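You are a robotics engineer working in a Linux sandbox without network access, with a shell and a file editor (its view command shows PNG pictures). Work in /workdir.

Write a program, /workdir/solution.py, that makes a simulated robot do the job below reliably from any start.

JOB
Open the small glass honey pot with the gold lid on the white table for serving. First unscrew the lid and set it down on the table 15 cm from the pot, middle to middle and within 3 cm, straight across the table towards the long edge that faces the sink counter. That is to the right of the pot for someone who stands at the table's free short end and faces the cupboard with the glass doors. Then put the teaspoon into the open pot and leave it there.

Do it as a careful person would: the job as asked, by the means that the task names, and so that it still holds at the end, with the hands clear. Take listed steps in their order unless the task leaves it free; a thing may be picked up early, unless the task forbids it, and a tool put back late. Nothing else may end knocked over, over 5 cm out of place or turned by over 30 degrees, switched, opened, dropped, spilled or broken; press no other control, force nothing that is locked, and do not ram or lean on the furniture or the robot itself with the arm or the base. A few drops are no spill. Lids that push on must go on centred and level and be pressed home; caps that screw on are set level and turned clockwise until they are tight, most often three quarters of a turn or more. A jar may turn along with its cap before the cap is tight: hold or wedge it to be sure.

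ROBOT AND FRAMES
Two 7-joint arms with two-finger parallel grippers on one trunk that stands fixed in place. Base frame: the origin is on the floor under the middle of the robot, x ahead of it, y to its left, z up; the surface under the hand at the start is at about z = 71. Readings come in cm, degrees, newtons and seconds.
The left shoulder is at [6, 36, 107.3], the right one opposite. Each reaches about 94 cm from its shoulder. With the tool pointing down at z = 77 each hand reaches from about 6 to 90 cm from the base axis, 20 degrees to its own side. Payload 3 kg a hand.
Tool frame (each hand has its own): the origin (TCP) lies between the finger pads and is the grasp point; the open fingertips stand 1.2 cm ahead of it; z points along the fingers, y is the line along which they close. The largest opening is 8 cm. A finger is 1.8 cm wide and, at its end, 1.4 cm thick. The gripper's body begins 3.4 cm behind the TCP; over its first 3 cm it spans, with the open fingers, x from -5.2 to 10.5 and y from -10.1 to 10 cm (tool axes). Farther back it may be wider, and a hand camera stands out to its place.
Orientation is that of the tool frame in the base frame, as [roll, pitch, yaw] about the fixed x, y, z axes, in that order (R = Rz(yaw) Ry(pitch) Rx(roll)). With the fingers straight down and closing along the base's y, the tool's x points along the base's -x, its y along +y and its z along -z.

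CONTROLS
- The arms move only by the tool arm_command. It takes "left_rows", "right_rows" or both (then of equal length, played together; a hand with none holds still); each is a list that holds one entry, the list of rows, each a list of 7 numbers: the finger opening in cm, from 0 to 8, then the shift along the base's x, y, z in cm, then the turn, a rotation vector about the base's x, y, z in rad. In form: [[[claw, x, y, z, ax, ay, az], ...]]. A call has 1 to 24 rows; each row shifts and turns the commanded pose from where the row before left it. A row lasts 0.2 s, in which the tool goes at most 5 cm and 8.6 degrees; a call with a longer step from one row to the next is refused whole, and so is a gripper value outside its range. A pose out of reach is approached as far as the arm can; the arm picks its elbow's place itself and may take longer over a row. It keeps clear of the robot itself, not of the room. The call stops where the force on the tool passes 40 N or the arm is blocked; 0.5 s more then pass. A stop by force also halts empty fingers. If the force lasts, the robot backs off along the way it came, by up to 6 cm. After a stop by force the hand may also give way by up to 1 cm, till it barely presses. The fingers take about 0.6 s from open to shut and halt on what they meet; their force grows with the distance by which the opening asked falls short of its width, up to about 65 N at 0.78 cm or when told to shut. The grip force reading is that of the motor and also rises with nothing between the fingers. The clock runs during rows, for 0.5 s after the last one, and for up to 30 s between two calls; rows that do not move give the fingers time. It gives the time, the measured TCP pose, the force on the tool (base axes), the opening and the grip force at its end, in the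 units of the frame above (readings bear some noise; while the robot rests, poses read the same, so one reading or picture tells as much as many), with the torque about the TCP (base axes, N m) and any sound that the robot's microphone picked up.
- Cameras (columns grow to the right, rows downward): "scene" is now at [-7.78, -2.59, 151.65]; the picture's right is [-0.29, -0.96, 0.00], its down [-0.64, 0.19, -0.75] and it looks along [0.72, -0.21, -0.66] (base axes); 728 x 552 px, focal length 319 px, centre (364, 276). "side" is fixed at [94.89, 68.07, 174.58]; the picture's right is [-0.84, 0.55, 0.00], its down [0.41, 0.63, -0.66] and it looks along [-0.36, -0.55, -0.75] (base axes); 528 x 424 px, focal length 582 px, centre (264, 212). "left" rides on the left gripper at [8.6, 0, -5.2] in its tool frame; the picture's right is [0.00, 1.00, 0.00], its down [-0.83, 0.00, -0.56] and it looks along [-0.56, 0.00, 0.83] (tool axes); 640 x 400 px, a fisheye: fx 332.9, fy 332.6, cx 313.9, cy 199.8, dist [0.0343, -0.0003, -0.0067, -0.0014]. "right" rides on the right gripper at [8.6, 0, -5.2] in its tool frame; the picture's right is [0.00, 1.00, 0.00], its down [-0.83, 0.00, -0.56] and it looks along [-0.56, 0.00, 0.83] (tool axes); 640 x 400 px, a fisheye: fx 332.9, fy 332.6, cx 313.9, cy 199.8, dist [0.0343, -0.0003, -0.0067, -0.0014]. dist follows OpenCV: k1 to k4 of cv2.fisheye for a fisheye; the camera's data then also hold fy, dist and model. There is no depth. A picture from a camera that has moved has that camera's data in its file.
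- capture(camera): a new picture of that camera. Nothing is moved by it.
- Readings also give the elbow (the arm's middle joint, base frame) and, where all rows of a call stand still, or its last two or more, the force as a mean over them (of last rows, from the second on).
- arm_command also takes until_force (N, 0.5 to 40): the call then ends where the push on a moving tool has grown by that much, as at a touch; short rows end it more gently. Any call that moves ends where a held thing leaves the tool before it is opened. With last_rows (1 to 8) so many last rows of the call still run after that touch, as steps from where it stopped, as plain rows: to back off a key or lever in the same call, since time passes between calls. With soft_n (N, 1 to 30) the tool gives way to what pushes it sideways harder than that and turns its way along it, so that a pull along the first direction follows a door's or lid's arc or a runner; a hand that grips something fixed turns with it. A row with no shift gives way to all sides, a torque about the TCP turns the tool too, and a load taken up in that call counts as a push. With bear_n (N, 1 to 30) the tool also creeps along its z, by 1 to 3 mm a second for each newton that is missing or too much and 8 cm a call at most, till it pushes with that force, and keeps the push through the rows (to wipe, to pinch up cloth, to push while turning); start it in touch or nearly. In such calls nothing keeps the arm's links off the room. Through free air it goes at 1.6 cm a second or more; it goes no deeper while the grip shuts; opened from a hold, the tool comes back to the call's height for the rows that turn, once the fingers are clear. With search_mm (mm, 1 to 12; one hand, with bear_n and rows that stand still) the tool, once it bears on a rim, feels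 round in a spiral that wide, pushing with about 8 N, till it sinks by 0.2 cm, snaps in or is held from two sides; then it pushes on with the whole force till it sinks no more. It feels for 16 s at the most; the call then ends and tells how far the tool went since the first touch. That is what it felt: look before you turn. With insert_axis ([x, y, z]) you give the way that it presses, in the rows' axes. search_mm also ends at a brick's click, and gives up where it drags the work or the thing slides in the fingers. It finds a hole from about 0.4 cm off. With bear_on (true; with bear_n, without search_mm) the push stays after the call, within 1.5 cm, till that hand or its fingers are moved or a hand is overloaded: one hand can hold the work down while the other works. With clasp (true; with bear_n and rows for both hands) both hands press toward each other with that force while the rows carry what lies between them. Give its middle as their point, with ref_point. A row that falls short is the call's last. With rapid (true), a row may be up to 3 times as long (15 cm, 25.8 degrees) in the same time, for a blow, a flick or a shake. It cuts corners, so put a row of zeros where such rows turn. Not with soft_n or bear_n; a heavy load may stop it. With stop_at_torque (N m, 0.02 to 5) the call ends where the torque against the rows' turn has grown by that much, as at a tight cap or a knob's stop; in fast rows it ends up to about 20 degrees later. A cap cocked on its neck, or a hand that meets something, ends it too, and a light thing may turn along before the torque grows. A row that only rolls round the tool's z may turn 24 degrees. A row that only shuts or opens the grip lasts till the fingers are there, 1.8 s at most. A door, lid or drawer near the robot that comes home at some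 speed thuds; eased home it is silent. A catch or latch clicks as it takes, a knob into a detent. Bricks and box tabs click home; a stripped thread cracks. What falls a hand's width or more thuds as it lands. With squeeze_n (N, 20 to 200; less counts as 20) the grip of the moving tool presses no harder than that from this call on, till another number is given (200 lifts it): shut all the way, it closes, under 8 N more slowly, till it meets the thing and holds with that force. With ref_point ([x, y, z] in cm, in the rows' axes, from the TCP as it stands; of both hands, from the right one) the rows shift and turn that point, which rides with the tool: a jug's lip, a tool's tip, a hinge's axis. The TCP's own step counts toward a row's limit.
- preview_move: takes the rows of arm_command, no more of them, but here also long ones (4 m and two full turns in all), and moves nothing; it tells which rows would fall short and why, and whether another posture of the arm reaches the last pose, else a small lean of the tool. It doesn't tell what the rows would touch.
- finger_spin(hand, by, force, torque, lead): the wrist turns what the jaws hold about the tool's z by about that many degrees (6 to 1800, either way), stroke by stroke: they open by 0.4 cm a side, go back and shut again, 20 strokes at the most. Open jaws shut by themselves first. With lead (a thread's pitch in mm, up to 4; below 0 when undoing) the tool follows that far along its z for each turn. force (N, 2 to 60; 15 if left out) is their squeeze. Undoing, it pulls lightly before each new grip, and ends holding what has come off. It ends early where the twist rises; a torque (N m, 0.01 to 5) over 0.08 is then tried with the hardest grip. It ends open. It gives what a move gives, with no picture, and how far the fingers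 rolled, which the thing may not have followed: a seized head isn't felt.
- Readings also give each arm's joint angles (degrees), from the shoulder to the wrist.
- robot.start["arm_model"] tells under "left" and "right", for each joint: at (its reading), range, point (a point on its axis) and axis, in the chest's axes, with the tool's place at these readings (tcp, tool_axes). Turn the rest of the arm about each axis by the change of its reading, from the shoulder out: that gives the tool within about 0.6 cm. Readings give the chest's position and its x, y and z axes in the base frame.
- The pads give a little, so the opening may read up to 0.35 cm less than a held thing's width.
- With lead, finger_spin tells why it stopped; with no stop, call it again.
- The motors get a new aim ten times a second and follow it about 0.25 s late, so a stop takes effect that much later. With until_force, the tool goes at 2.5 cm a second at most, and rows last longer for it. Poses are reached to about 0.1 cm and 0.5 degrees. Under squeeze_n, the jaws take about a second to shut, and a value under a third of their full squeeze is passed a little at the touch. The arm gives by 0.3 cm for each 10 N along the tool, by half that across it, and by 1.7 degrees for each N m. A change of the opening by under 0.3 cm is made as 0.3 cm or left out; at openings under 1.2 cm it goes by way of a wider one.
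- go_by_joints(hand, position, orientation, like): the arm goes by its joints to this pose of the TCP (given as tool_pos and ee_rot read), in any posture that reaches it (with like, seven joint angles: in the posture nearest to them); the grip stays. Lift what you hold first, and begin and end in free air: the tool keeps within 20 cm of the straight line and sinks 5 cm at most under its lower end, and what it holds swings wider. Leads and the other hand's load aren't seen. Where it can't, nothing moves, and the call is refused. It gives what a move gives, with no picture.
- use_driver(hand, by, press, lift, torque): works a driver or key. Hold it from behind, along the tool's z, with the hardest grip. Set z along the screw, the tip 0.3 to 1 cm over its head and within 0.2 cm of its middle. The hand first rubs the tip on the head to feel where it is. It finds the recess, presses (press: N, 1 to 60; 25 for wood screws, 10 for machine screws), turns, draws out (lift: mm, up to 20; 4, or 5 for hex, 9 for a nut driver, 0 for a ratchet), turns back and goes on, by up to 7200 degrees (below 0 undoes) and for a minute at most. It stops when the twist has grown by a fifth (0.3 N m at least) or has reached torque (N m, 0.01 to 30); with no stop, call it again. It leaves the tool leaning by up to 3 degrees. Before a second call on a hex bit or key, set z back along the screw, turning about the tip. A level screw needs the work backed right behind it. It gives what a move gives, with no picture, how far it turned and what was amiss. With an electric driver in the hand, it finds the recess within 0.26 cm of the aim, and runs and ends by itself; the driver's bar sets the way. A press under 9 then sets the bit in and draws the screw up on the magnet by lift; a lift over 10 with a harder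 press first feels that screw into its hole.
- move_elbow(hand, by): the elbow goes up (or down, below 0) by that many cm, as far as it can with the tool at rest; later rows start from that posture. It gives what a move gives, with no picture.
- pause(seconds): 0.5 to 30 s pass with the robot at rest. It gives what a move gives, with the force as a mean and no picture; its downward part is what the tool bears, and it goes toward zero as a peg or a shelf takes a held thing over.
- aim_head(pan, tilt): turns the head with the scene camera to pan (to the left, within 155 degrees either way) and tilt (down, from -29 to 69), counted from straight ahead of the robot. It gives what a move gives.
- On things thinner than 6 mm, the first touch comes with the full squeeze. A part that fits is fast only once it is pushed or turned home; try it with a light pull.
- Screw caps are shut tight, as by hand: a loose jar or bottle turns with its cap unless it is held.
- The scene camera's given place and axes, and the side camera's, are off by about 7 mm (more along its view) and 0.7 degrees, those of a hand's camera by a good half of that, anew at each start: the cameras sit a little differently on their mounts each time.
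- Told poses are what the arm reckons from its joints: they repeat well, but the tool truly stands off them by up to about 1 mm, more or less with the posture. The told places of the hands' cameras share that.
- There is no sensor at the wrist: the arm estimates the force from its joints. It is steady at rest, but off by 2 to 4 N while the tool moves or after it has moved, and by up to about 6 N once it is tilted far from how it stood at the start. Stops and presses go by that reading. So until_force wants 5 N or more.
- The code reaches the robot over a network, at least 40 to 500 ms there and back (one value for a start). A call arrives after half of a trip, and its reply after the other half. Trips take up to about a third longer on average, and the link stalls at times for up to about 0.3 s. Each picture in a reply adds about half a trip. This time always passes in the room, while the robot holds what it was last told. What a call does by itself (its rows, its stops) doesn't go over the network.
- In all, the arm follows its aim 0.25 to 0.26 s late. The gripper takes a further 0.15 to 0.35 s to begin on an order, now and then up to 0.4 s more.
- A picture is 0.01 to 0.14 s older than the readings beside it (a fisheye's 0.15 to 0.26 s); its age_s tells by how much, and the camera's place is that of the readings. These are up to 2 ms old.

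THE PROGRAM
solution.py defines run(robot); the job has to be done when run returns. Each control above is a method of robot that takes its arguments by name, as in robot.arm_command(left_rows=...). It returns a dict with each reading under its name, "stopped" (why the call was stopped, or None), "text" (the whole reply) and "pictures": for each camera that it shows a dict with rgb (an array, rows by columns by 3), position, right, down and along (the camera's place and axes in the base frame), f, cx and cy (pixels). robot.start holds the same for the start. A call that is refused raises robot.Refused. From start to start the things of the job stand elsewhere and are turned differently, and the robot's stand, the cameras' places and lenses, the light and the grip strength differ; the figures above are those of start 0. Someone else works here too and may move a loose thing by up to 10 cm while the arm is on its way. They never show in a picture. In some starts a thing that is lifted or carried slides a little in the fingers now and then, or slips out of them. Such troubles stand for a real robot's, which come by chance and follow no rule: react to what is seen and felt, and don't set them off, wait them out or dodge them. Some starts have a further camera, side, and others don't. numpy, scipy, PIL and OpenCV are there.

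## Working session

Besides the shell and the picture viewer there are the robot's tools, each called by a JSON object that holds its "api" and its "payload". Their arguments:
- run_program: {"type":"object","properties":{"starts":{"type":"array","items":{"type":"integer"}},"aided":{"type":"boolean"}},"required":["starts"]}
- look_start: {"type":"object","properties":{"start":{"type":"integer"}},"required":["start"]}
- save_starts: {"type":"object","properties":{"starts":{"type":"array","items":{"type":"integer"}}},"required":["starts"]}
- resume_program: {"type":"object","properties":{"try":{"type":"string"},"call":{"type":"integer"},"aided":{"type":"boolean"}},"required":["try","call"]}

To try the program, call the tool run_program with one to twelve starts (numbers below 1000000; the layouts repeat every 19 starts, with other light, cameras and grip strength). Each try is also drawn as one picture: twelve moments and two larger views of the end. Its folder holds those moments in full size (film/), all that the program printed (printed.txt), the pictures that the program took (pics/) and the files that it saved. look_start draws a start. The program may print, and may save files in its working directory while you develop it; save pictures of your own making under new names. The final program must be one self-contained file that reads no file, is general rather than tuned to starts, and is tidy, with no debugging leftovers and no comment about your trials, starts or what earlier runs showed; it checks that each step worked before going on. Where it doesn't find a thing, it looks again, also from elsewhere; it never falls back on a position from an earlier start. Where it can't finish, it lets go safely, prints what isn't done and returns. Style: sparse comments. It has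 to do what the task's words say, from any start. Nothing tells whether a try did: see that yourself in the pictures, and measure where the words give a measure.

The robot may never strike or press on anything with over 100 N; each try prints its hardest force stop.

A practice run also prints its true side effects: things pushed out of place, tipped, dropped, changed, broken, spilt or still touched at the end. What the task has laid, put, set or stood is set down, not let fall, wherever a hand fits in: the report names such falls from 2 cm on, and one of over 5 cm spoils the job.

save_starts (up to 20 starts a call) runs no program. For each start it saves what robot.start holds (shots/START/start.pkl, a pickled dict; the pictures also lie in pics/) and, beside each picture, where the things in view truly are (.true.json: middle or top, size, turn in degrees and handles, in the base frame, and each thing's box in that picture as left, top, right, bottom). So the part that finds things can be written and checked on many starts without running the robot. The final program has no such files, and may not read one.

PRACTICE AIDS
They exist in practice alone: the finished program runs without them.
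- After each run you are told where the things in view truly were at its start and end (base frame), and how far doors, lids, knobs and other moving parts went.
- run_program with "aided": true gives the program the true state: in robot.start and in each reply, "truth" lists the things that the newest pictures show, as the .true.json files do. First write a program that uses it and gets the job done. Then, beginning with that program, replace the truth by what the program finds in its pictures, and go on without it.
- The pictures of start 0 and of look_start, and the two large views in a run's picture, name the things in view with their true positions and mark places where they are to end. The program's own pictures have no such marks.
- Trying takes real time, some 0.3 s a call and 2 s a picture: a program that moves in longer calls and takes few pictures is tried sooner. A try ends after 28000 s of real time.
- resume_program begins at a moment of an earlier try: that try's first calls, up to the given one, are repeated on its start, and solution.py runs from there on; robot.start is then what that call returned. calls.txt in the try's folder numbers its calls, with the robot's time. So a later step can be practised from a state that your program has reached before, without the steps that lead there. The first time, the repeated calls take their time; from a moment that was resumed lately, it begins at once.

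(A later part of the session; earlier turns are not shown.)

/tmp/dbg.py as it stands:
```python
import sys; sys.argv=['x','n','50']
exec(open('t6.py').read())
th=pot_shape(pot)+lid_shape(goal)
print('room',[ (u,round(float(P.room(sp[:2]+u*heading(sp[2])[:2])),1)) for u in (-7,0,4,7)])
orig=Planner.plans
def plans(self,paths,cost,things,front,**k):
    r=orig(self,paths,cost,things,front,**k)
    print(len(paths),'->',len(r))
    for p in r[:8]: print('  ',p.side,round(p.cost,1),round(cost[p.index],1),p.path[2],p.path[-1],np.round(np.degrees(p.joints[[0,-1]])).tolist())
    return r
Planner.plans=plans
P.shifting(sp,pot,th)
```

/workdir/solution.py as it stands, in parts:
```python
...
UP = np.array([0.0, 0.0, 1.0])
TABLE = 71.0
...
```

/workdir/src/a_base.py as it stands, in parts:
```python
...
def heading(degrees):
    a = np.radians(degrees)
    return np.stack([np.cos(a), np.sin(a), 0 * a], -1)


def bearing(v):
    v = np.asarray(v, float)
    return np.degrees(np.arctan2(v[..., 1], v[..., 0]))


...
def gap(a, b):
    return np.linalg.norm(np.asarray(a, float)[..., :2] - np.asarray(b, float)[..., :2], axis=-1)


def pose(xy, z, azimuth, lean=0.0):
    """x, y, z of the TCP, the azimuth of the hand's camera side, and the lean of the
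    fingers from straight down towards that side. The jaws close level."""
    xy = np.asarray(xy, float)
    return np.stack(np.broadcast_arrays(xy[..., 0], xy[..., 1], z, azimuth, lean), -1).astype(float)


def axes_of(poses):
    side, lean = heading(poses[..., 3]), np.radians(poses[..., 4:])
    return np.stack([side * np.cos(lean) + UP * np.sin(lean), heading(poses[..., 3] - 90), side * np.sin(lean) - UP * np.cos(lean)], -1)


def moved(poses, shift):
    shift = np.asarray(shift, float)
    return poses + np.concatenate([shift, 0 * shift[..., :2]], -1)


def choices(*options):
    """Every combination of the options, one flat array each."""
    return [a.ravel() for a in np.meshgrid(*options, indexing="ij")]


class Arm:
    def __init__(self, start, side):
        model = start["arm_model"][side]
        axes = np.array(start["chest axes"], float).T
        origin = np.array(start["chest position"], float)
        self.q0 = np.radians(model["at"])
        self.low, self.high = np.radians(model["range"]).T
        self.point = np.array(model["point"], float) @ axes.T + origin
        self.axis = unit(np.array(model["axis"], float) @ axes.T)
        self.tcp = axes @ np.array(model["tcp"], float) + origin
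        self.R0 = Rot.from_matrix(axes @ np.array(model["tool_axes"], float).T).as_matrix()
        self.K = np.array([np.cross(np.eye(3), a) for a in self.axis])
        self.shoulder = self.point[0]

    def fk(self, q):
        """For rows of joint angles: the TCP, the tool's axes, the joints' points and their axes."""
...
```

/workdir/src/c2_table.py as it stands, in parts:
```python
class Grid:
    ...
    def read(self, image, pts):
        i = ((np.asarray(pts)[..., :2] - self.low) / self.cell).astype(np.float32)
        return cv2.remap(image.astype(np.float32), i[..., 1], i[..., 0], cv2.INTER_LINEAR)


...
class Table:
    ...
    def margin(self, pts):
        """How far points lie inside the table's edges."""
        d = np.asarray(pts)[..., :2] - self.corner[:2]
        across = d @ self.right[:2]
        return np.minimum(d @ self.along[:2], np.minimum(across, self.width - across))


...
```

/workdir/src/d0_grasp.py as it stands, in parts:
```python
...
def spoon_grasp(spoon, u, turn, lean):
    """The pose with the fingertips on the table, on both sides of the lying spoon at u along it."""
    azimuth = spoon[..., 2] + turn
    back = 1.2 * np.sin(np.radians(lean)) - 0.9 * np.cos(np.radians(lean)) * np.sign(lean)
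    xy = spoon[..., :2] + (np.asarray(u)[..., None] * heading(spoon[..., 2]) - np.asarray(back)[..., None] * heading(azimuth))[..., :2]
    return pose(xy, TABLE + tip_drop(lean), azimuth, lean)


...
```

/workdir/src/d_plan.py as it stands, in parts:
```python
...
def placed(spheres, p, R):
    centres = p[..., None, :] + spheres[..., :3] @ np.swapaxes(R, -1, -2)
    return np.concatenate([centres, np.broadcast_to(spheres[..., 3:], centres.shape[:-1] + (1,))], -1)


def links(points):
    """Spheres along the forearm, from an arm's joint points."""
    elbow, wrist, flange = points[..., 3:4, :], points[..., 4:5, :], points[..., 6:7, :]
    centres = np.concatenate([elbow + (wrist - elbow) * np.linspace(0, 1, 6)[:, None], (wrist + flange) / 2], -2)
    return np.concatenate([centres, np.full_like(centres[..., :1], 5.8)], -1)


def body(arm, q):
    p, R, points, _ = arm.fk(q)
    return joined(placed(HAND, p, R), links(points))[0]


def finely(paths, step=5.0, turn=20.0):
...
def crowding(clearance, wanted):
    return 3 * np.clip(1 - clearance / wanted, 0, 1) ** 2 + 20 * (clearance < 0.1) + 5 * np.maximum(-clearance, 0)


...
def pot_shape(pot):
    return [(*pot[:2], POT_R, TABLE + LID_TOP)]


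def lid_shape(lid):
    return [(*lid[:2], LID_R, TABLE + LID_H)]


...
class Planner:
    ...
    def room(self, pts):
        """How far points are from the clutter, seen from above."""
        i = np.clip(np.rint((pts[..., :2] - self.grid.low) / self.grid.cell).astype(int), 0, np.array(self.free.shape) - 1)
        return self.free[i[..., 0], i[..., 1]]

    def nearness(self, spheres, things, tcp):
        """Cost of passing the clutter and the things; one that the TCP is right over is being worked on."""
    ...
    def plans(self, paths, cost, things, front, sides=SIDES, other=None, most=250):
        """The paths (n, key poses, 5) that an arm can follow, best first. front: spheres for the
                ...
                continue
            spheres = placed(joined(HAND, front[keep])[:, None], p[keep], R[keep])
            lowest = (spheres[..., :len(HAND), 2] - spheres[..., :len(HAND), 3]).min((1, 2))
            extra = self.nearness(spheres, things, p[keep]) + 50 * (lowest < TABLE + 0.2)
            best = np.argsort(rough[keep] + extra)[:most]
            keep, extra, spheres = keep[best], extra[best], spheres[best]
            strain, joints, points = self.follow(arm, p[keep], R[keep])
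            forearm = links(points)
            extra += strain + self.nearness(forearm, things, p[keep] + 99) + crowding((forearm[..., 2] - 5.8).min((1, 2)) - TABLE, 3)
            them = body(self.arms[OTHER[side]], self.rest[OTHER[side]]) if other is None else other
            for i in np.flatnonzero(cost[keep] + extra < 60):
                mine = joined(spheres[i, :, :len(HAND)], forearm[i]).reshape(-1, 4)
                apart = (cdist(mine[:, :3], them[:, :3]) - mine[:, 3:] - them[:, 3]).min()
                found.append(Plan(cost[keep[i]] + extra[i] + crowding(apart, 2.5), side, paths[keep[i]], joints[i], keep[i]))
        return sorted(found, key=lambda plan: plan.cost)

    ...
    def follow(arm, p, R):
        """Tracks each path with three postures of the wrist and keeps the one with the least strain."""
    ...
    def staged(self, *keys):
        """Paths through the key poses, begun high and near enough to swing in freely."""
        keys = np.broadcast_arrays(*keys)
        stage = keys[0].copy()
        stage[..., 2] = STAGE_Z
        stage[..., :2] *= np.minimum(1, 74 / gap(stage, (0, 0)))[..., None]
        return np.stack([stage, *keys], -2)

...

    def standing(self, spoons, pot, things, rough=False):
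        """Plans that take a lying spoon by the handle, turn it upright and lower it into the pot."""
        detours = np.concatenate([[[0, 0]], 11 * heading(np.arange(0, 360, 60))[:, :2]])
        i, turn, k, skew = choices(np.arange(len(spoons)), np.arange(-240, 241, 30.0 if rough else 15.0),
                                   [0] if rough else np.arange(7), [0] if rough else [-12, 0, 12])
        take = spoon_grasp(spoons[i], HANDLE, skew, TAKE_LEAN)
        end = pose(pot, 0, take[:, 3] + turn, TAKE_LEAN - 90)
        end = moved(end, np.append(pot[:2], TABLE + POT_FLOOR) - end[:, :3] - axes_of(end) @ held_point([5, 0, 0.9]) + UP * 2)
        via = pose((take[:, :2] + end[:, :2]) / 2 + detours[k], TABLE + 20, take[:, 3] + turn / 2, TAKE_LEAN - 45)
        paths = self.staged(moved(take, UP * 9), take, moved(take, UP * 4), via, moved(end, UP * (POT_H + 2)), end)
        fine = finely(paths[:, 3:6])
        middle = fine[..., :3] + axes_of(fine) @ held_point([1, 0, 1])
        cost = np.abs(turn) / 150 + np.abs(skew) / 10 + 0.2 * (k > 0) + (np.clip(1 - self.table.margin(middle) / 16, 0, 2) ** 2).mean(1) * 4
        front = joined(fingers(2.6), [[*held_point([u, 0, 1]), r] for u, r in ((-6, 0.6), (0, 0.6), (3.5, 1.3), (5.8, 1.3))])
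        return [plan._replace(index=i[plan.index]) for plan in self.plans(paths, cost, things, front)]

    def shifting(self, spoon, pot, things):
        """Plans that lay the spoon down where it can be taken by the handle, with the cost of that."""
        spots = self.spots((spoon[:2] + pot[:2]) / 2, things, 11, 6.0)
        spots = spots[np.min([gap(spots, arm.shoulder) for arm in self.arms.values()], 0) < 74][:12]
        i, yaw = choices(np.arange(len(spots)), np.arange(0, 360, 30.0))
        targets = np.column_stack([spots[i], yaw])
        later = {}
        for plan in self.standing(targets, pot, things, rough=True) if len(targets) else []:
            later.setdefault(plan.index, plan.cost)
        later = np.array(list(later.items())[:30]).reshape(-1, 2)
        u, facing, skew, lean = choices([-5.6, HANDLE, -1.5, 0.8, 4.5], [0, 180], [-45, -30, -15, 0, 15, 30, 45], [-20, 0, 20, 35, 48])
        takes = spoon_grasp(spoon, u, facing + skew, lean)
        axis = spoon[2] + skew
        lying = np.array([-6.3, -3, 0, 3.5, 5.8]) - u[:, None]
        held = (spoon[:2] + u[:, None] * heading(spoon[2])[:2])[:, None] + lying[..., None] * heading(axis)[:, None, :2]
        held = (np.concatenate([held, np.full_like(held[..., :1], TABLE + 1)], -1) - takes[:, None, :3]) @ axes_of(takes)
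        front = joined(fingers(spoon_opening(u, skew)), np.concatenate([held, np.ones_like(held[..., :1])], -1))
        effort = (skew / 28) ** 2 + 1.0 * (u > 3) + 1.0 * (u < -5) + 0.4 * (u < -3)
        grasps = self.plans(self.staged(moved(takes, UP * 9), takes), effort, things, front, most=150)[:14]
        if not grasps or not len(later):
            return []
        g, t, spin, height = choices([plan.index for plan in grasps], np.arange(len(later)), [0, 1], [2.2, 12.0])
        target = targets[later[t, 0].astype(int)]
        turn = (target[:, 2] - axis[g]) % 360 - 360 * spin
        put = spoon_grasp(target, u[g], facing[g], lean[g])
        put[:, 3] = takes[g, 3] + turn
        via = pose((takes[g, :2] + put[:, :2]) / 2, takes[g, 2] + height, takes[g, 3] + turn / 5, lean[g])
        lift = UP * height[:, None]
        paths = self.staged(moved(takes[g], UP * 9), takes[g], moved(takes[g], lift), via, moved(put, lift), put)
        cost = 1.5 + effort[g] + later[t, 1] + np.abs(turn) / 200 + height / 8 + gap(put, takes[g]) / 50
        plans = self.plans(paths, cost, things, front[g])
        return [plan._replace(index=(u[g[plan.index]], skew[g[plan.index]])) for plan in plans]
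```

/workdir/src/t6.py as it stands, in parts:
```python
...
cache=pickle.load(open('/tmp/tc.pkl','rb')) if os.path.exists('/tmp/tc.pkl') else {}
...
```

```bash
cd /workdir/src && cp /tmp/dbg.py tdbg.py && python3 tdbg.py
```

```text
room [(-7, 25.8), (0, 19.4), (4, 15.2), (7, 12.4)]
2448 -> 108
   left 1.3 0.8 [ 61.92 -16.78  72.5   30.    35.  ] [ 74.9   24.7   81.95  90.   -55.  ] [[58.0, 42.0, -12.0, 71.0, -30.0, 64.0, -87.0], [-15.0, 53.0, 17.0, 86.0, 50.0, 60.0, -127.0]]
   left 1.4 0.8 [ 55.92 -16.78  72.5   30.    35.  ] [ 74.9   24.7   81.95  90.   -55.  ] [[63.0, 34.0, -12.0, 84.0, -32.0, 62.0, -82.0], [-13.0, 52.0, 15.0, 86.0, 52.0, 60.0, -128.0]]
   left 1.5 0.8 [ 57.22 -12.08  72.5   60.    35.  ] [ 74.9   24.7   81.95  90.   -55.  ] [[58.0, 40.0, -9.0, 71.0, -27.0, 83.0, -63.0], [-17.0, 53.0, 19.0, 86.0, 48.0, 59.0, -126.0]]
   left 1.5 0.9 [ 61.45 -21.    72.5    0.    35.  ] [ 74.9   24.7   81.95  90.   -55.  ] [[59.0, 39.0, -13.0, 80.0, -28.0, 42.0, -111.0], [-11.0, 52.0, 11.0, 86.0, 55.0, 62.0, -129.0]]
   left 1.6 1.0 [ 51.22 -12.08  72.5   60.    35.  ] [ 74.9   24.7   81.95  90.   -55.  ] [[63.0, 32.0, -9.0, 83.0, -27.0, 81.0, -58.0], [-14.0, 52.0, 16.0, 86.0, 51.0, 60.0, -127.0]]
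   left 1.6 1.0 [ 55.92 -10.78  72.5   30.    35.  ] [ 74.9   24.7   81.95  90.   -55.  ] [[62.0, 25.0, -14.0, 98.0, -35.0, 56.0, -80.0], [-14.0, 52.0, 15.0, 86.0, 51.0, 60.0, -128.0]]
   left 1.6 0.8 [ 67.92 -10.78  72.5   30.    35.  ] [ 74.9   24.7   81.95  90.   -55.  ] [[52.0, 41.0, -12.0, 74.0, -30.0, 59.0, -92.0], [-16.0, 53.0, 18.0, 86.0, 49.0, 59.0, -127.0]]
   left 1.6 0.9 [ 67.45 -15.    72.5    0.    35.  ] [ 74.9   24.7   81.95  90.   -55.  ] [[52.0, 38.0, -12.0, 82.0, -27.0, 37.0, -118.0], [-11.0, 52.0, 12.0, 86.0, 54.0, 62.0, -128.0]]
350 -> 19
   left 30.6 0.7 [ 86.11  21.56  72.44 137.   -20.  ] [ 86.11  21.56  72.44 137.   -20.  ] [[9.0, 19.0, 6.0, 108.0, 13.0, 36.0, -39.0], [6.0, 74.0, 5.0, 57.0, 12.0, 34.0, -45.0]]
   left 31.8 1.1 [ 87.29  19.87  72.44 -28.    20.  ] [ 87.29  19.87  72.44 -28.    20.  ] [[-19.0, 24.0, 38.0, 108.0, -18.0, 34.0, -181.0], [-3.0, 80.0, 25.0, 51.0, -27.0, 35.0, -190.0]]
   left 32.4 2.6 [ 87.33  19.97  72.44 -13.    20.  ] [ 87.33  19.97  72.44 -13.    20.  ] [[17.0, 19.0, -1.0, 109.0, -2.0, 32.0, -175.0], [11.0, 76.0, 0.0, 53.0, 1.0, 31.0, -183.0]]
   left 33.4 1.5 [ 86.18  21.65  72.44 -28.    20.  ] [ 86.18  21.65  72.44 -28.    20.  ] [[-22.0, 23.0, 39.0, 110.0, -16.0, 34.0, -183.0], [-6.0, 76.0, 25.0, 59.0, -27.0, 31.0, -190.0]]
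   left 34.0 0.0 [ 88.15  18.08  72.5  -58.    35.  ] [ 88.15  18.08  72.5  -58.    35.  ] [[23.0, 21.0, -9.0, 107.0, 49.0, 35.0, 100.0], [12.0, 82.0, -6.0, 42.0, 51.0, 41.0, 99.0]]
   left 34.2 3.0 [ 86.22  21.76  72.44 -13.    20.  ] [ 86.22  21.76  72.44 -13.    20.  ] [[16.0, 18.0, -1.0, 110.0, -1.0, 32.0, -177.0], [10.0, 72.0, 1.0, 62.0, 1.0, 27.0, -184.0]]
   left 35.6 2.5 [ 85.12  23.34  72.44 -28.    20.  ] [ 85.12  23.34  72.44 -28.    20.  ] [[-24.0, 22.0, 40.0, 111.0, -15.0, 33.0, -185.0], [-8.0, 73.0, 24.0, 66.0, -27.0, 28.0, -190.0]]
   left 38.4 3.6 [ 90.13  14.97  72.5  -13.    35.  ] [ 90.13  14.97  72.5  -13.    35.  ] [[25.0, 21.0, -6.0, 114.0, -10.0, 11.0, -164.0], [13.0, 86.0, 2.0, 41.0, -5.0, 18.0, -176.0]]
1680 -> 136
   left 36.0 5.4 [ 87.29  19.87  72.44 -28.    20.  ] [ 64.08 -15.53  72.44  30.    20.  ] [[-19.0, 24.0, 38.0, 108.0, -18.0, 34.0, -181.0], [47.0, 70.0, -3.0, 60.0, -22.0, 47.0, -89.0]]
   left 36.1 5.5 [ 87.29  19.87  72.44 -28.    20.  ] [ 63.94 -21.    72.44   0.    20.  ] [[-19.0, 24.0, 38.0, 108.0, -18.0, 34.0, -181.0], [44.0, 75.0, 4.0, 53.0, -28.0, 41.0, -116.0]]
   left 36.1 5.5 [ 87.29  19.87  72.44 -28.    20.  ] [ 69.94 -15.    72.44   0.    20.  ] [[-19.0, 24.0, 38.0, 108.0, -18.0, 34.0, -181.0], [37.0, 76.0, 6.0, 52.0, -28.0, 40.0, -123.0]]
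   left 36.2 5.5 [ 87.29  19.87  72.44 -28.    20.  ] [70.08 -9.53 72.44 30.   20.  ] [[-19.0, 24.0, 38.0, 108.0, -18.0, 34.0, -181.0], [40.0, 71.0, -3.0, 58.0, -23.0, 45.0, -95.0]]
   left 36.2 5.6 [ 87.29  19.87  72.44 -28.    20.  ] [ 63.94 -15.    72.44   0.    20.  ] [[-19.0, 24.0, 38.0, 108.0, -18.0, 34.0, -181.0], [41.0, 64.0, 2.0, 73.0, -30.0, 30.0, -114.0]]
   left 36.3 5.7 [ 87.29  19.87  72.44 -28.    20.  ] [69.94 -9.   72.44  0.   20.  ] [[-19.0, 24.0, 38.0, 108.0, -18.0, 34.0, -181.0], [33.0, 66.0, 3.0, 71.0, -30.0, 30.0, -122.0]]
   left 36.6 6.4 [ 86.11  21.56  72.44 137.   -20.  ] [ 67.84 -15.    72.44 180.   -20.  ] [[9.0, 19.0, 6.0, 108.0, 13.0, 36.0, -39.0], [55.0, 73.0, -22.0, 62.0, 10.0, 33.0, 43.0]]
   left 36.6 5.5 [ 87.29  19.87  72.44 -28.    20.  ] [ 58.08 -15.53  72.44  30.    20.  ] [[-19.0, 24.0, 38.0, 108.0, -18.0, 34.0, -181.0], [52.0, 61.0, -6.0, 77.0, -23.0, 40.0, -83.0]]
```

```bash
cd /workdir/src && cat > tdbg.py <<'EOF'
import sys; sys.argv=['x','n','50']
exec(open('t6.py').read())
th=pot_shape(pot)+lid_shape(goal)
path=P.staged(moved(spoon_grasp(sp,-1.5,30,20),UP*9),spoon_grasp(sp,-1.5,30,20))[None]
f=finely(path,6.,25.); print(f)
S=placed(HAND,f[...,:3],axes_of(f))
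print(P.nearness(S,th,f[...,:3]))
st,j,pts=P.follow(P.arms['left'],f[...,:3],axes_of(f)); print(st)
fo=links(pts); print(P.nearness(fo,th,f[...,:3]+99),P.nearness(fo,[],f[...,:3]+99)); print(fo[0,-1])
print(P.room(fo[0,-1]), P.room(S[0,-1]).min(), cache[50][1].sum())
print(np.degrees(P.rest['right']),body(P.arms['right'],P.rest['right'])[-8:])
EOF
python3 tdbg.py
```

```text
[[[ 72.15  16.42 101.   -28.    20.  ]
  [ 75.18  17.11  97.09 -28.    20.  ]
  [ 78.21  17.8   93.17 -28.    20.  ]
  [ 81.24  18.49  89.26 -28.    20.  ]
  [ 84.26  19.18  85.35 -28.    20.  ]
  [ 87.29  19.87  81.44 -28.    20.  ]
  [ 87.29  19.87  76.94 -28.    20.  ]
  [ 87.29  19.87  72.44 -28.    20.  ]]]
[0.15]
[0.93]
[29.56] [0.]
[[ 38.56  34.22 105.5    5.8 ]
 [ 45.47  32.5  102.18   5.8 ]
 [ 52.38  30.78  98.87   5.8 ]
 [ 59.29  29.06  95.55   5.8 ]
 [ 66.2   27.34  92.24   5.8 ]
 [ 73.12  25.62  88.92   5.8 ]
 [ 78.69  23.55  85.38   5.8 ]]
[68.85 61.9  55.   47.92 41.6  34.7  29.13] 14.150825805346713 9178
[ -5.98 -35.57  -6.84 153.92  -4.52  61.53  -9.39] [[ 40.   -44.   123.5    4.5 ]
 [ -5.75 -35.78 137.78   5.8 ]
 [  1.67 -37.14 135.56   5.8 ]
 [  9.08 -38.49 133.35   5.8 ]
 [ 16.49 -39.85 131.13   5.8 ]
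 [ 23.9  -41.21 128.91   5.8 ]
 [ 31.32 -42.57 126.7    5.8 ]
 [ 35.66 -43.29 121.35   5.8 ]]
```

```bash
cd /workdir/src && python3 - <<'EOF'
s=open('a_base.py').read()
s=s.replace("        self.shoulder = self.point[0]\n","        self.shoulder = self.point[0]\n        self.point[6] += self.axis[6] * ((self.point[5] - self.point[6]) @ self.axis[6])\n")
open('a_base.py','w').write(s)
s=open('d_plan.py').read()
s=s.replace("(wrist + flange) / 2], -2)","(wrist + flange) / 2, flange], -2)")
s=s.replace('''        spots = self.spots((spoon[:2] + pot[:2]) / 2, things, 11, 6.0)
        spots = spots[np.min([gap(spots, arm.shoulder) for arm in self.arms.values()], 0) < 74][:12]''','''        spots = self.spots(spoon, things, 8, 6.0)
        spots = spots[(np.min([gap(spots, arm.shoulder) for arm in self.arms.values()], 0) < 78) & (self.table.margin(spots) > 11)][:16]''')
s=s.replace('''            later.setdefault(plan.index, plan.cost)
        later = np.array(list(later.items())[:30]).reshape(-1, 2)''','''            later.setdefault(plan.index, plan.cost + gap(targets[plan.index], spoon) / 15)
        later = np.array(sorted(later.items(), key=lambda item: item[1])[:24]).reshape(-1, 2)''')
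s=s.replace('''        g, t, spin, height = choices([plan.index for plan in grasps], np.arange(len(later)), [0, 1], [2.2, 12.0])''',
'''        g, t, spin, aside = choices([plan.index for plan in grasps], np.arange(len(later)), [0, 1], [0, -9, 9, -16, 16, 0.01])
        height = np.where(aside == 0.01, 12.0, 2.2)''')
s=s.replace('''        via = pose((takes[g, :2] + put[:, :2]) / 2, takes[g, 2] + height, takes[g, 3] + turn / 5, lean[g])''',
'''        middle = (takes[g, :2] + put[:, :2]) / 2 + aside[:, None] * heading(bearing(put - takes[g]) + 90)[:, :2]
        via = pose(middle, takes[g, 2] + height, takes[g, 3] + turn / 5, lean[g])''')
s=s.replace('''np.abs(turn) / 200 + height / 8 + gap(put, takes[g]) / 50''','''np.abs(turn) / 150 + height / 6 + np.abs(aside) / 20
        cost += np.clip(1 - self.table.margin(middle) / 10, 0, 3) ** 2 * 4''')
open('d_plan.py','w').write(s)
EOF
python3 t6.py s; python3 t6.py o | cut -c1-60
```

```text
0 stand t 0.3 right c 2.9 q [   7.   70.   34.   61.   17.   81. -121.] skew 0 turn 240
1 stand t 0.0 NONE | shift t 0.9 left c 9.0 q [  41.   76.   -4.   54.  -41.   28. -105.] [  0.8 -30. ] [83.56 14.13 72.5  51.   35.  ] [ 71.85 -15.    84.5    0.    35.  ]
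2 stand t 0.0 NONE | shift t 1.2 right c 4.6 q [18. 73. -1. 57. 51. 73. 52.] [-1.5  0. ] [82.68 -2.7  72.47 56.   48.  ] [ 70.39  -1.95  74.67 120.    48.  ]
3 stand t 0.2 left c 3.8 q [ 55.  69. -43.  76. -26.  35. 103.] skew 0 turn -90
4 stand t 0.3 right c 2.4 q [  -5.   63.   23.   68.   31.   77. -125.] skew 0 turn 195
6 stand t 0.4 right c 1.6 q [ 19.  73.  31.  58.  42.  24. -94.] skew 0 turn -75
7 stand t 0.1 left c 3.6 q [ 58.  74. -27.  53. -40.  43. 101.] skew 12 turn -45
8 stand t 0.2 left c 5.1 q [  14.   62.   13.   69.   66.   39. -112.] skew 12 turn 105 | shift t 1.5 left c 5.0 q [22. 65. -8. 68. 10. 47. 41.] [0.8 0. ] [ 79.77  24.58  72.2  164.     0.  ] [ 77.69  15.4   74.4  210.     0.  ]
9 stand t 0.2 left c 3.2 q [  6.  72.  40.  65.  29.  32. -97.] skew 0 turn 120
10 stand t 0.0 NONE | shift t 0.9 right c 8.3 q [ 31.  78. -17.  47. -16.  72. -58.] [ 4.5 30. ] [ 84.99  -5.76  72.5  382.    35.  ] [ 77.   -16.55  74.7  270.    35.  ]
11 stand t 0.2 left c 1.6 q [   0.   69.   36.   68.   31.   43. -105.] skew 0 turn 15
12 stand t 0.3 left c 36.9 q [ 58.  60. -47.  97. -27.  35. 112.] skew 12 turn -75 | shift t 1.1 left c 8.3 q [ 40.  71.  -3.  58. -23.  45. -95.] [-1.5 30. ] [ 87.29  19.87  72.44 -28.    20.  ] [70.08 -9.53 74.64 30.   20.  ]
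13 stand t 0.0 NONE | shift t 1.3 left c 8.2 q [ 52.  52.  -5.  93. -22.  44. -55.] [  0.8 -15. ] [85.69 25.6  72.44 57.   20.  ] [52.82 -9.32 84.44 60.   20.  ]
14 stand t 0.0 NONE | shift t 1.1 left c 6.2 q [   2.   74.   15.   52.    5.   62. -116.] [  4.5 -15. ] [ 80.27   4.88  72.44 110.   -20.  ] [ 79.03  18.52  74.64  60.   -20.  ]
15 stand t 0.2 right c 1.4 q [  15.   52.    6.   86.   70.   53. -126.] skew 0 turn -105
16 stand t 0.1 left c 1.5 q [ -8.  75.  32.  54.  37.  31. -94.] skew 0 turn 45
17 stand t 0.2 right c 47.1 q [  -9.   67.   43.   76.   15.   64. -115.] skew -12 turn 240 | shift t 1.3 left c 7.2 q [ 32.  44.  11. 114. 108.  30.  26.] [0.8 0. ] [ 76.95   5.16  72.47 257.    48.  ] [ 47.    -7.91  84.47 270.    48.  ]
18 stand t 0.5 right c 2.2 q [   6.   41.   19.  107.   73.   42. -135.] skew 0 turn -75
6 stand t 0.4 right c 1.6 q [ 19.  73.  31.  58.  42.  24. -94.] skew 0 turn -75
0 open 1.8 t 0.5 way 0 az -120.0 -120.0 left c 1.2 q [ 4. 67
1 open 1.5 t 0.3 way 0 az -90.0 -90.0 left c 1.2 q [10. 66. 
2 open 1.7 t 0.5 way 0 az -105.0 -105.0 left c 1.2 q [  6.  
3 open 6.0 t 0.3 way 13 az -75.0 -75.0 left c 4.3 q [  4.  6
4 open 3.4 t 0.2 way 0 az 75.0 75.0 right c 1.2 q [  2.  60.
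6 open 3.2 t 0.1 way 0 az 15.0 15.0 right c 1.1 q [  43.   7
7 open 3.1 t 0.2 way 0 az -15.0 -15.0 left c 1.2 q [  42.   
8 open 3.9 t 0.3 way 9 az -60.0 -60.0 left c 3.8 q [ 16.  58
9 open 1.4 t 0.2 way 0 az -75.0 -75.0 left c 1.2 q [ 25.  76
10 open 6.4 t 0.3 way 17 az -60.0 -60.0 left c 4.7 q [ 12.  
11 open 1.4 t 0.2 way 0 az -75.0 -75.0 left c 1.2 q [ 18.  7
12 open 6.6 t 0.3 way 17 az -75.0 -75.0 left c 4.8 q [ -5.  
13 open 2.7 t 0.1 way 0 az 60.0 60.0 right c 1.1 q [ 24.  68
14 open 1.6 t 0.1 way 0 az -60.0 -60.0 left c 1.2 q [ 20.  6
15 open 1.6 t 0.2 way 0 az -60.0 -60.0 left c 1.2 q [ 17.  5
16 open 11.1 t 6.1 way 37 az -45.0 -60.0 left c 9.5 q [ 19. 
17 open 1.3 t 0.4 way 0 az -60.0 -60.0 left c 1.2 q [ 14.  5
18 open 2.2 t 0.5 way 0 az 15.0 15.0 left c 1.2 q [  55.   5
6 open 3.2 t 0.1 way 0 az 15.0 15.0 right c 1.1 q [  43.   7
```

```bash
cd /workdir/src && python3 - <<'EOF'
s=open('d_plan.py').read()
s=s.replace("np.full_like(centres[..., :1], 5.8)], -1)","np.broadcast_to(np.array([5.8] * 6 + [5.3, 4.6])[:, None], centres[..., :1].shape)], -1)")
s=s.replace("crowding((forearm[..., 2] - 5.8).min((1, 2)) - TABLE, 3)","crowding((forearm[..., 2] - forearm[..., 3]).min((1, 2)) - TABLE, 2)")
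s=s.replace("0) < 78) & (self.table.margin(spots) > 11)][:16]","0) < 82) & (self.table.margin(spots) > 10)][:16]")
s=s.replace("def standing(self, spoons, pot, things, rough=False):","def standing(self, spoons, pot, things, before=None):")
s=s.replace("        detours = np.concatenate","        rough = before is not None\n        detours = np.concatenate")
s=s.replace("for plan in self.plans(paths, cost, things, front)]","for plan in self.plans(paths, cost + (before[i] if rough else 0), things, front, most=500)]")
s=s.replace("self.standing(targets, pot, things, rough=True)","self.standing(targets, pot, things, gap(targets, spoon) / 15)")
s=s.replace("later.setdefault(plan.index, plan.cost + gap(targets[plan.index], spoon) / 15)","later.setdefault(plan.index, plan.cost)")
s=s.replace("later = np.array(sorted(later.items(), key=lambda item: item[1])[:24]).reshape(-1, 2)","later = np.array(list(later.items())[:30]).reshape(-1, 2)")
s=s.replace("plans = self.plans(paths, cost, things, front[g])","plans = self.plans(paths, cost, things, front[g], most=400)")
open('d_plan.py','w').write(s)
EOF
python3 t6.py s | grep shift
```

```text
1 stand t 0.0 NONE | shift t 1.3 left c 4.5 q [ 14.  70.   4.  64. -58.  33. -89.] [  0.8 -30. ] [83.56 14.13 72.5  51.   35.  ] [83.74 15.42 74.7  30.   35.  ]
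2 stand t 0.0 NONE | shift t 1.9 right c 4.6 q [18. 73. -1. 57. 51. 73. 52.] [-1.5  0. ] [82.68 -2.7  72.47 56.   48.  ] [ 70.39  -1.95  74.67 120.    48.  ]
8 stand t 0.3 left c 5.1 q [  14.   62.   13.   69.   66.   39. -112.] skew 12 turn 105 | shift t 2.3 left c 4.2 q [16. 73. -8. 53.  9. 54. 38.] [-1.5  0. ] [ 77.56  25.21  72.2  164.     0.  ] [ 81.7   20.25  74.4  210.     0.  ]
10 stand t 0.0 NONE | shift t 1.4 right c 8.3 q [ 31.  78. -17.  47. -16.  72. -58.] [ 4.5 30. ] [ 84.99  -5.76  72.5  382.    35.  ] [ 77.   -16.55  74.7  270.    35.  ]
12 stand t 0.3 left c 36.9 q [ 58.  60. -47.  97. -27.  35. 112.] skew 12 turn -75 | shift t 1.5 left c 7.5 q [  14.   71.    8.   63.  -28.   29. -142.] [-1.5 30. ] [ 87.29  19.87  72.44 -28.    20.  ] [81.94  9.   74.64  0.   20.  ]
13 stand t 0.0 NONE | shift t 1.9 left c 8.2 q [ 52.  52.  -5.  93. -22.  44. -55.] [  0.8 -15. ] [85.69 25.6  72.44 57.   20.  ] [52.82 -9.32 84.44 60.   20.  ]
14 stand t 0.0 NONE | shift t 1.5 left c 6.2 q [   2.   74.   15.   52.    5.   62. -116.] [  4.5 -15. ] [ 80.27   4.88  72.44 110.   -20.  ] [ 79.03  18.52  74.64  60.   -20.  ]
17 stand t 0.3 right c 47.1 q [  -9.   67.   43.   76.   15.   64. -115.] skew -12 turn 240 | shift t 1.9 left c 7.2 q [ 32.  44.  11. 114. 108.  30.  26.] [0.8 0. ] [ 76.95   5.16  72.47 257.    48.  ] [ 47.    -7.91  84.47 270.    48.  ]
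```

```bash
cd /workdir/src; wc -l *.py; cat a_base.py b_cam.py c_see.py
```

```text
  103 a_base.py
   42 b_cam.py
   92 c2_table.py
   87 c3_spoon.py
  117 c_see.py
   28 d0_grasp.py
  262 d_plan.py
   13 t1.py
   18 t2.py
   17 t2b.py
   20 t3.py
   24 t4.py
   15 t5.py
   38 t6.py
   32 tdata.py
   11 tdbg.py
   24 x_collect.py
  943 total
"""Opens the honey pot, sets its lid down beside it and stands the teaspoon in it."""
import math
from collections import namedtuple

import cv2
import numpy as np
from scipy import ndimage
from scipy.optimize import least_squares
from scipy.spatial.distance import cdist
from scipy.spatial.transform import Rotation as Rot

SIDES = ("left", "right")
OTHER = {"left": "right", "right": "left"}
UP = np.array([0.0, 0.0, 1.0])

TABLE = 71.0
POT_R, POT_H, POT_FLOOR, RIM_R = 3.5, 9.6, 0.4, 2.55
LID_R, LID_H, LID_TOP, LID_AWAY = 2.87, 1.36, 9.9, 15.0


def unit(v):
    v = np.asarray(v, float)
    return v / np.linalg.norm(v, axis=-1, keepdims=True)


def heading(degrees):
    a = np.radians(degrees)
    return np.stack([np.cos(a), np.sin(a), 0 * a], -1)


def bearing(v):
    v = np.asarray(v, float)
    return np.degrees(np.arctan2(v[..., 1], v[..., 0]))


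def wrap(degrees):
    return (degrees + 180) % 360 - 180


def gap(a, b):
    return np.linalg.norm(np.asarray(a, float)[..., :2] - np.asarray(b, float)[..., :2], axis=-1)


def pose(xy, z, azimuth, lean=0.0):
    """x, y, z of the TCP, the azimuth of the hand's camera side, and the lean of the
    fingers from straight down towards that side. The jaws close level."""
    xy = np.asarray(xy, float)
    return np.stack(np.broadcast_arrays(xy[..., 0], xy[..., 1], z, azimuth, lean), -1).astype(float)


def axes_of(poses):
    side, lean = heading(poses[..., 3]), np.radians(poses[..., 4:])
    return np.stack([side * np.cos(lean) + UP * np.sin(lean), heading(poses[..., 3] - 90), side * np.sin(lean) - UP * np.cos(lean)], -1)


def moved(poses, shift):
    shift = np.asarray(shift, float)
    return poses + np.concatenate([shift, 0 * shift[..., :2]], -1)


def choices(*options):
    """Every combination of the options, one flat array each."""
    return [a.ravel() for a in np.meshgrid(*options, indexing="ij")]


class Arm:
    def __init__(self, start, side):
        model = start["arm_model"][side]
        axes = np.array(start["chest axes"], float).T
        origin = np.array(start["chest position"], float)
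        self.q0 = np.radians(model["at"])
        self.low, self.high = np.radians(model["range"]).T
        self.point = np.array(model["point"], float) @ axes.T + origin
        self.axis = unit(np.array(model["axis"], float) @ axes.T)
        self.tcp = axes @ np.array(model["tcp"], float) + origin
        self.R0 = Rot.from_matrix(axes @ np.array(model["tool_axes"], float).T).as_matrix()
        self.K = np.array([np.cross(np.eye(3), a) for a in self.axis])
        self.shoulder = self.point[0]
        self.point[6] += self.axis[6] * ((self.point[5] - self.point[6]) @ self.axis[6])

    def fk(self, q):
        """For rows of joint angles: the TCP, the tool's axes, the joints' points and their axes."""
        d = np.atleast_2d(q) - self.q0
        R, t = np.tile(np.eye(3), (len(d), 1, 1)), np.zeros((len(d), 3))
        points, axes = np.empty((2, len(d), 7, 3))
        for j, K in enumerate(self.K):
            points[:, j], axes[:, j] = R @ self.point[j] + t, R @ self.axis[j]
            R = R @ (np.eye(3) + np.sin(d[:, j, None, None]) * K + (1 - np.cos(d[:, j, None, None])) * (K @ K))
            t = points[:, j] - R @ self.point[j]
        return R @ self.tcp + t, R @ self.R0, points, axes

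    def ik(self, p, R, q, steps):
        """Damped least squares from the seeds q. The last joint is left unlimited."""
        low, high = self.low + 0.07, self.high - 0.07
        low[3], low[6], high[6] = math.radians(33), -99, 99
        for step in range(steps + 1):
            P, Q, points, axes = self.fk(q)
            error = np.concatenate([(p - P) / 30, Rot.from_matrix(R @ Q.transpose(0, 2, 1)).as_rotvec()], 1)
            if step == steps:
                return q, np.linalg.norm(error, axis=1) < 0.01, points
            J = np.concatenate([np.cross(axes, P[:, None] - points) / 30, axes], 2)
            dq = (J @ np.linalg.solve(J.transpose(0, 2, 1) @ J + 0.003 * np.eye(6), error[..., None]))[..., 0]
            q = np.clip(q + dq * np.minimum(1, 0.5 / (np.abs(dq).max(1, keepdims=True) + 1e-9)), low, high)


def project(pic, pts):
    d = np.asarray(pts, float) - pic["position"]
    x, y, z = d @ pic["right"], d @ pic["down"], d @ pic["along"]
    if pic.get("model") == "fisheye":
        r = np.maximum(np.hypot(x, y), 1e-9)
        t = np.minimum(np.arctan2(r, z), 1.45)
        k = pic["dist"]
        s = t * (1 + k[0] * t ** 2 + k[1] * t ** 4 + k[2] * t ** 6 + k[3] * t ** 8) / r
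    else:
        s = 1 / np.maximum(z, 1e-3)
    return np.stack([pic["cx"] + pic["f"] * x * s, pic["cy"] + pic.get("fy", pic["f"]) * y * s], -1)


def rays(pic, px):
    px = np.asarray(px, float)
    x, y = (px[..., 0] - pic["cx"]) / pic["f"], (px[..., 1] - pic["cy"]) / pic.get("fy", pic["f"])
    z = np.ones_like(x)
    if pic.get("model") == "fisheye":
        r = np.maximum(np.hypot(x, y), 1e-9)
        t, k = r.copy(), pic["dist"]
        for _ in range(8):
            t = r / (1 + k[0] * t ** 2 + k[1] * t ** 4 + k[2] * t ** 6 + k[3] * t ** 8)
        x, y, z = x * np.sin(t) / r, y * np.sin(t) / r, np.cos(t)
    d = x[..., None] * pic["right"] + y[..., None] * pic["down"] + z[..., None] * pic["along"]
    return d / np.linalg.norm(d, axis=-1, keepdims=True)


def on_level(pic, px, z):
    d = rays(pic, px)
    return pic["position"] + d * ((z - pic["position"][2]) / np.minimum(d[..., 2], -1e-3))[..., None]


def sample(pic, pts, image=None):
    """The picture's values at a grid of points in space, and where they are in view."""
    image = pic["rgb"] if image is None else image
    px = project(pic, pts).astype(np.float32)
    h, w = image.shape[:2]
    seen = (px[..., 0] > 1) & (px[..., 0] < w - 2) & (px[..., 1] > 1) & (px[..., 1] < h - 2)
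    px = np.clip(px, -5, 5000)
    return cv2.remap(image.astype(np.float32), px[..., 0], px[..., 1], cv2.INTER_LINEAR, borderMode=cv2.BORDER_REPLICATE), seen


PAD_Y, PAD_Z = 4.97, 1.05


def blur(image, sigma):
    return cv2.GaussianBlur(image, (0, 0), sigma)


def disc(radius):
    return cv2.getStructuringElement(cv2.MORPH_ELLIPSE, (2 * int(radius) + 1,) * 2)


def peak(values, i):
    a, b, c = values[i - 1:i + 2]
    return i + float(np.clip(0.5 * (a - c) / min(a - 2 * b + c, -1e-9), -1, 1))


def shifted(pic, origin, axes, error):
    """The picture with its camera moved by a mounting error given in the tool's axes."""
    turn = axes @ Rot.from_rotvec(error[3:]).as_matrix() @ axes.T
    moved = {k: turn @ np.asarray(pic[k], float) for k in ("right", "down", "along")}
    return {**pic, **moved, "position": pic["position"] + axes @ error[:3]}


def mount_error(shots):
    """How a hand's camera sits, from the outer tip corners of the open black pads.
    shots: (picture, TCP, tool axes), with different backgrounds."""
    cell = 0.025
    ys, zs = np.arange(-7.5, 7.5, cell), np.arange(3.6, -2.2, -cell)
    plane = np.stack(np.broadcast_arrays(0.9, ys[None], zs[:, None]), -1)
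    views = [sample(pic, p + plane @ R.T)[0].max(2) / np.percentile(pic["rgb"], 90) for pic, p, R in shots]
    light = np.log(blur(np.mean(views, 0), 1.5) + 0.08)
    corners = []
    for sign in (-1, 1):
        img = light if sign > 0 else light[:, ::-1].copy()
        box = lambda w, h, dx, dy: np.roll(cv2.blur(img, (w, h)), (-dy, -dx), (0, 1))
        top = box(25, 5, -14, -4) - box(25, 5, -14, 4)
        edge = box(5, 45, 4, 25) - box(5, 45, -4, 25)
        score = np.minimum(top, edge) + 0.3 * (top + edge) - 0.3 * box(25, 45, -14, 25)
        score[:, np.abs(ys - PAD_Y) > 1.3] = -9
        score[np.abs(zs - PAD_Z) > 1.7] = -9
        r, c = np.unravel_index(score.argmax(), score.shape)
        if min(top[r, c], edge[r, c]) < 0.2:
            return None
        flat = np.exp(img)
        down = -np.gradient(flat[r - 8:r + 9, c - 26:c - 4].mean(1))
        out = np.gradient(flat[r + 6:r + 45, c - 8:c + 9].mean(0))
        r, c = r - 8 + peak(down, 3 + down[3:-3].argmax()), c - 8 + peak(out, 3 + out[3:-3].argmax())
        y = ys[0] + c * cell
        corners.append([0.9, y if sign > 0 else -y - cell, zs[0] - r * cell])
    pic, p, R = shots[-1]
    seen = project(pic, p + np.array(corners) @ R.T)
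    true = p + np.array([[0.9, -PAD_Y, PAD_Z], [0.9, PAD_Y, PAD_Z]]) @ R.T
    spread = np.array([0.25] * 3 + [0.005] * 3)
    fit = least_squares(lambda e: np.r_[(project(shifted(pic, p, R, e * spread), true) - seen).ravel() / 0.4, e], np.zeros(6))
    return fit.x * spread if fit.cost < 25 else None


def balanced(pic):
    """Colours as parts of the white table's."""
    rgb = blur(pic["rgb"].astype(np.float32), 0.7)
    flat = rgb[::4, ::4].reshape(-1, 3)
    light = flat.sum(1)
    bright = flat[(light >= np.percentile(light, 80)) & (light <= np.percentile(light, 97))]
    return rgb / np.median(bright, 0)


def gold(pic):
    r, g, b = np.moveaxis(balanced(pic), 2, 0)
    yellow = (g - b) / (g + 0.1)
    return (yellow > 0.3) & (g > 0.58 * r) & (g < 1.0 * r), yellow


def lid_outline(centre):
    t = np.linspace(0, 2 * np.pi, 72, endpoint=False)
    ring = np.stack([np.cos(t), np.sin(t), 0 * t], 1)
    return centre + np.concatenate([ring * LID_R - UP * LID_H / 2, ring * LID_R + UP * (LID_H / 2 - 0.1),
                                    ring * (LID_R - 0.12) + UP * LID_H / 2])


def lids(pic):
    """Gold patches with the outline of a level lid: (middle, misfit in cm, size in pixels, refit at a given height)."""
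    mask, _ = gold(pic)
    mask = cv2.morphologyEx(mask.astype(np.uint8), cv2.MORPH_CLOSE, disc(2))
    found = []
    angles = np.linspace(0, 2 * np.pi, 32, endpoint=False)
    ways = np.stack([np.cos(angles), np.sin(angles)])
    for contour in cv2.findContours(mask, cv2.RETR_EXTERNAL, cv2.CHAIN_APPROX_NONE)[0]:
        px = contour[:, 0].astype(float)
        if cv2.contourArea(contour) < 60 or px.min() < 1 or (px.max(0) > np.array(mask.shape[::-1]) - 2).any():
            continue
        body = np.zeros_like(mask)
        cv2.drawContours(body, [contour], -1, 1, -1)
        size = math.sqrt(cv2.contourArea(cv2.convexHull(contour)))
        if size > 40:
            body = cv2.morphologyEx(body, cv2.MORPH_OPEN, disc(2))
        px = np.argwhere(body > cv2.erode(body, disc(1)))[:, ::-1]
        if len(px) < 10:
            continue
        d = rays(pic, px)
        ahead = unit(d.mean(0))
        across = unit(np.cross(ahead, pic["down"]))
        basis = np.stack([across, np.cross(ahead, across)], 1)
        extent = lambda d: ((d @ basis / (d @ ahead)[:, None]) @ ways).max(0)
        seen = extent(d) + 1.25 / pic["f"]
        far = LID_R / (seen[:16] + seen[16:]).max() * 2

        def fit(z=None, seen=seen, extent=extent, far=far, ahead=ahead):
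            place = lambda v: v if z is None else np.append(v, z)
            start = pic["position"] + ahead * far
            res = least_squares(lambda v: (extent(lid_outline(place(v)) - pic["position"]) - seen) * far,
                                start if z is None else start[:2], loss="soft_l1", f_scale=0.05)
            return place(res.x), float(np.abs(res.fun).mean())

        found.append((*fit(), size, fit))
    return found
```

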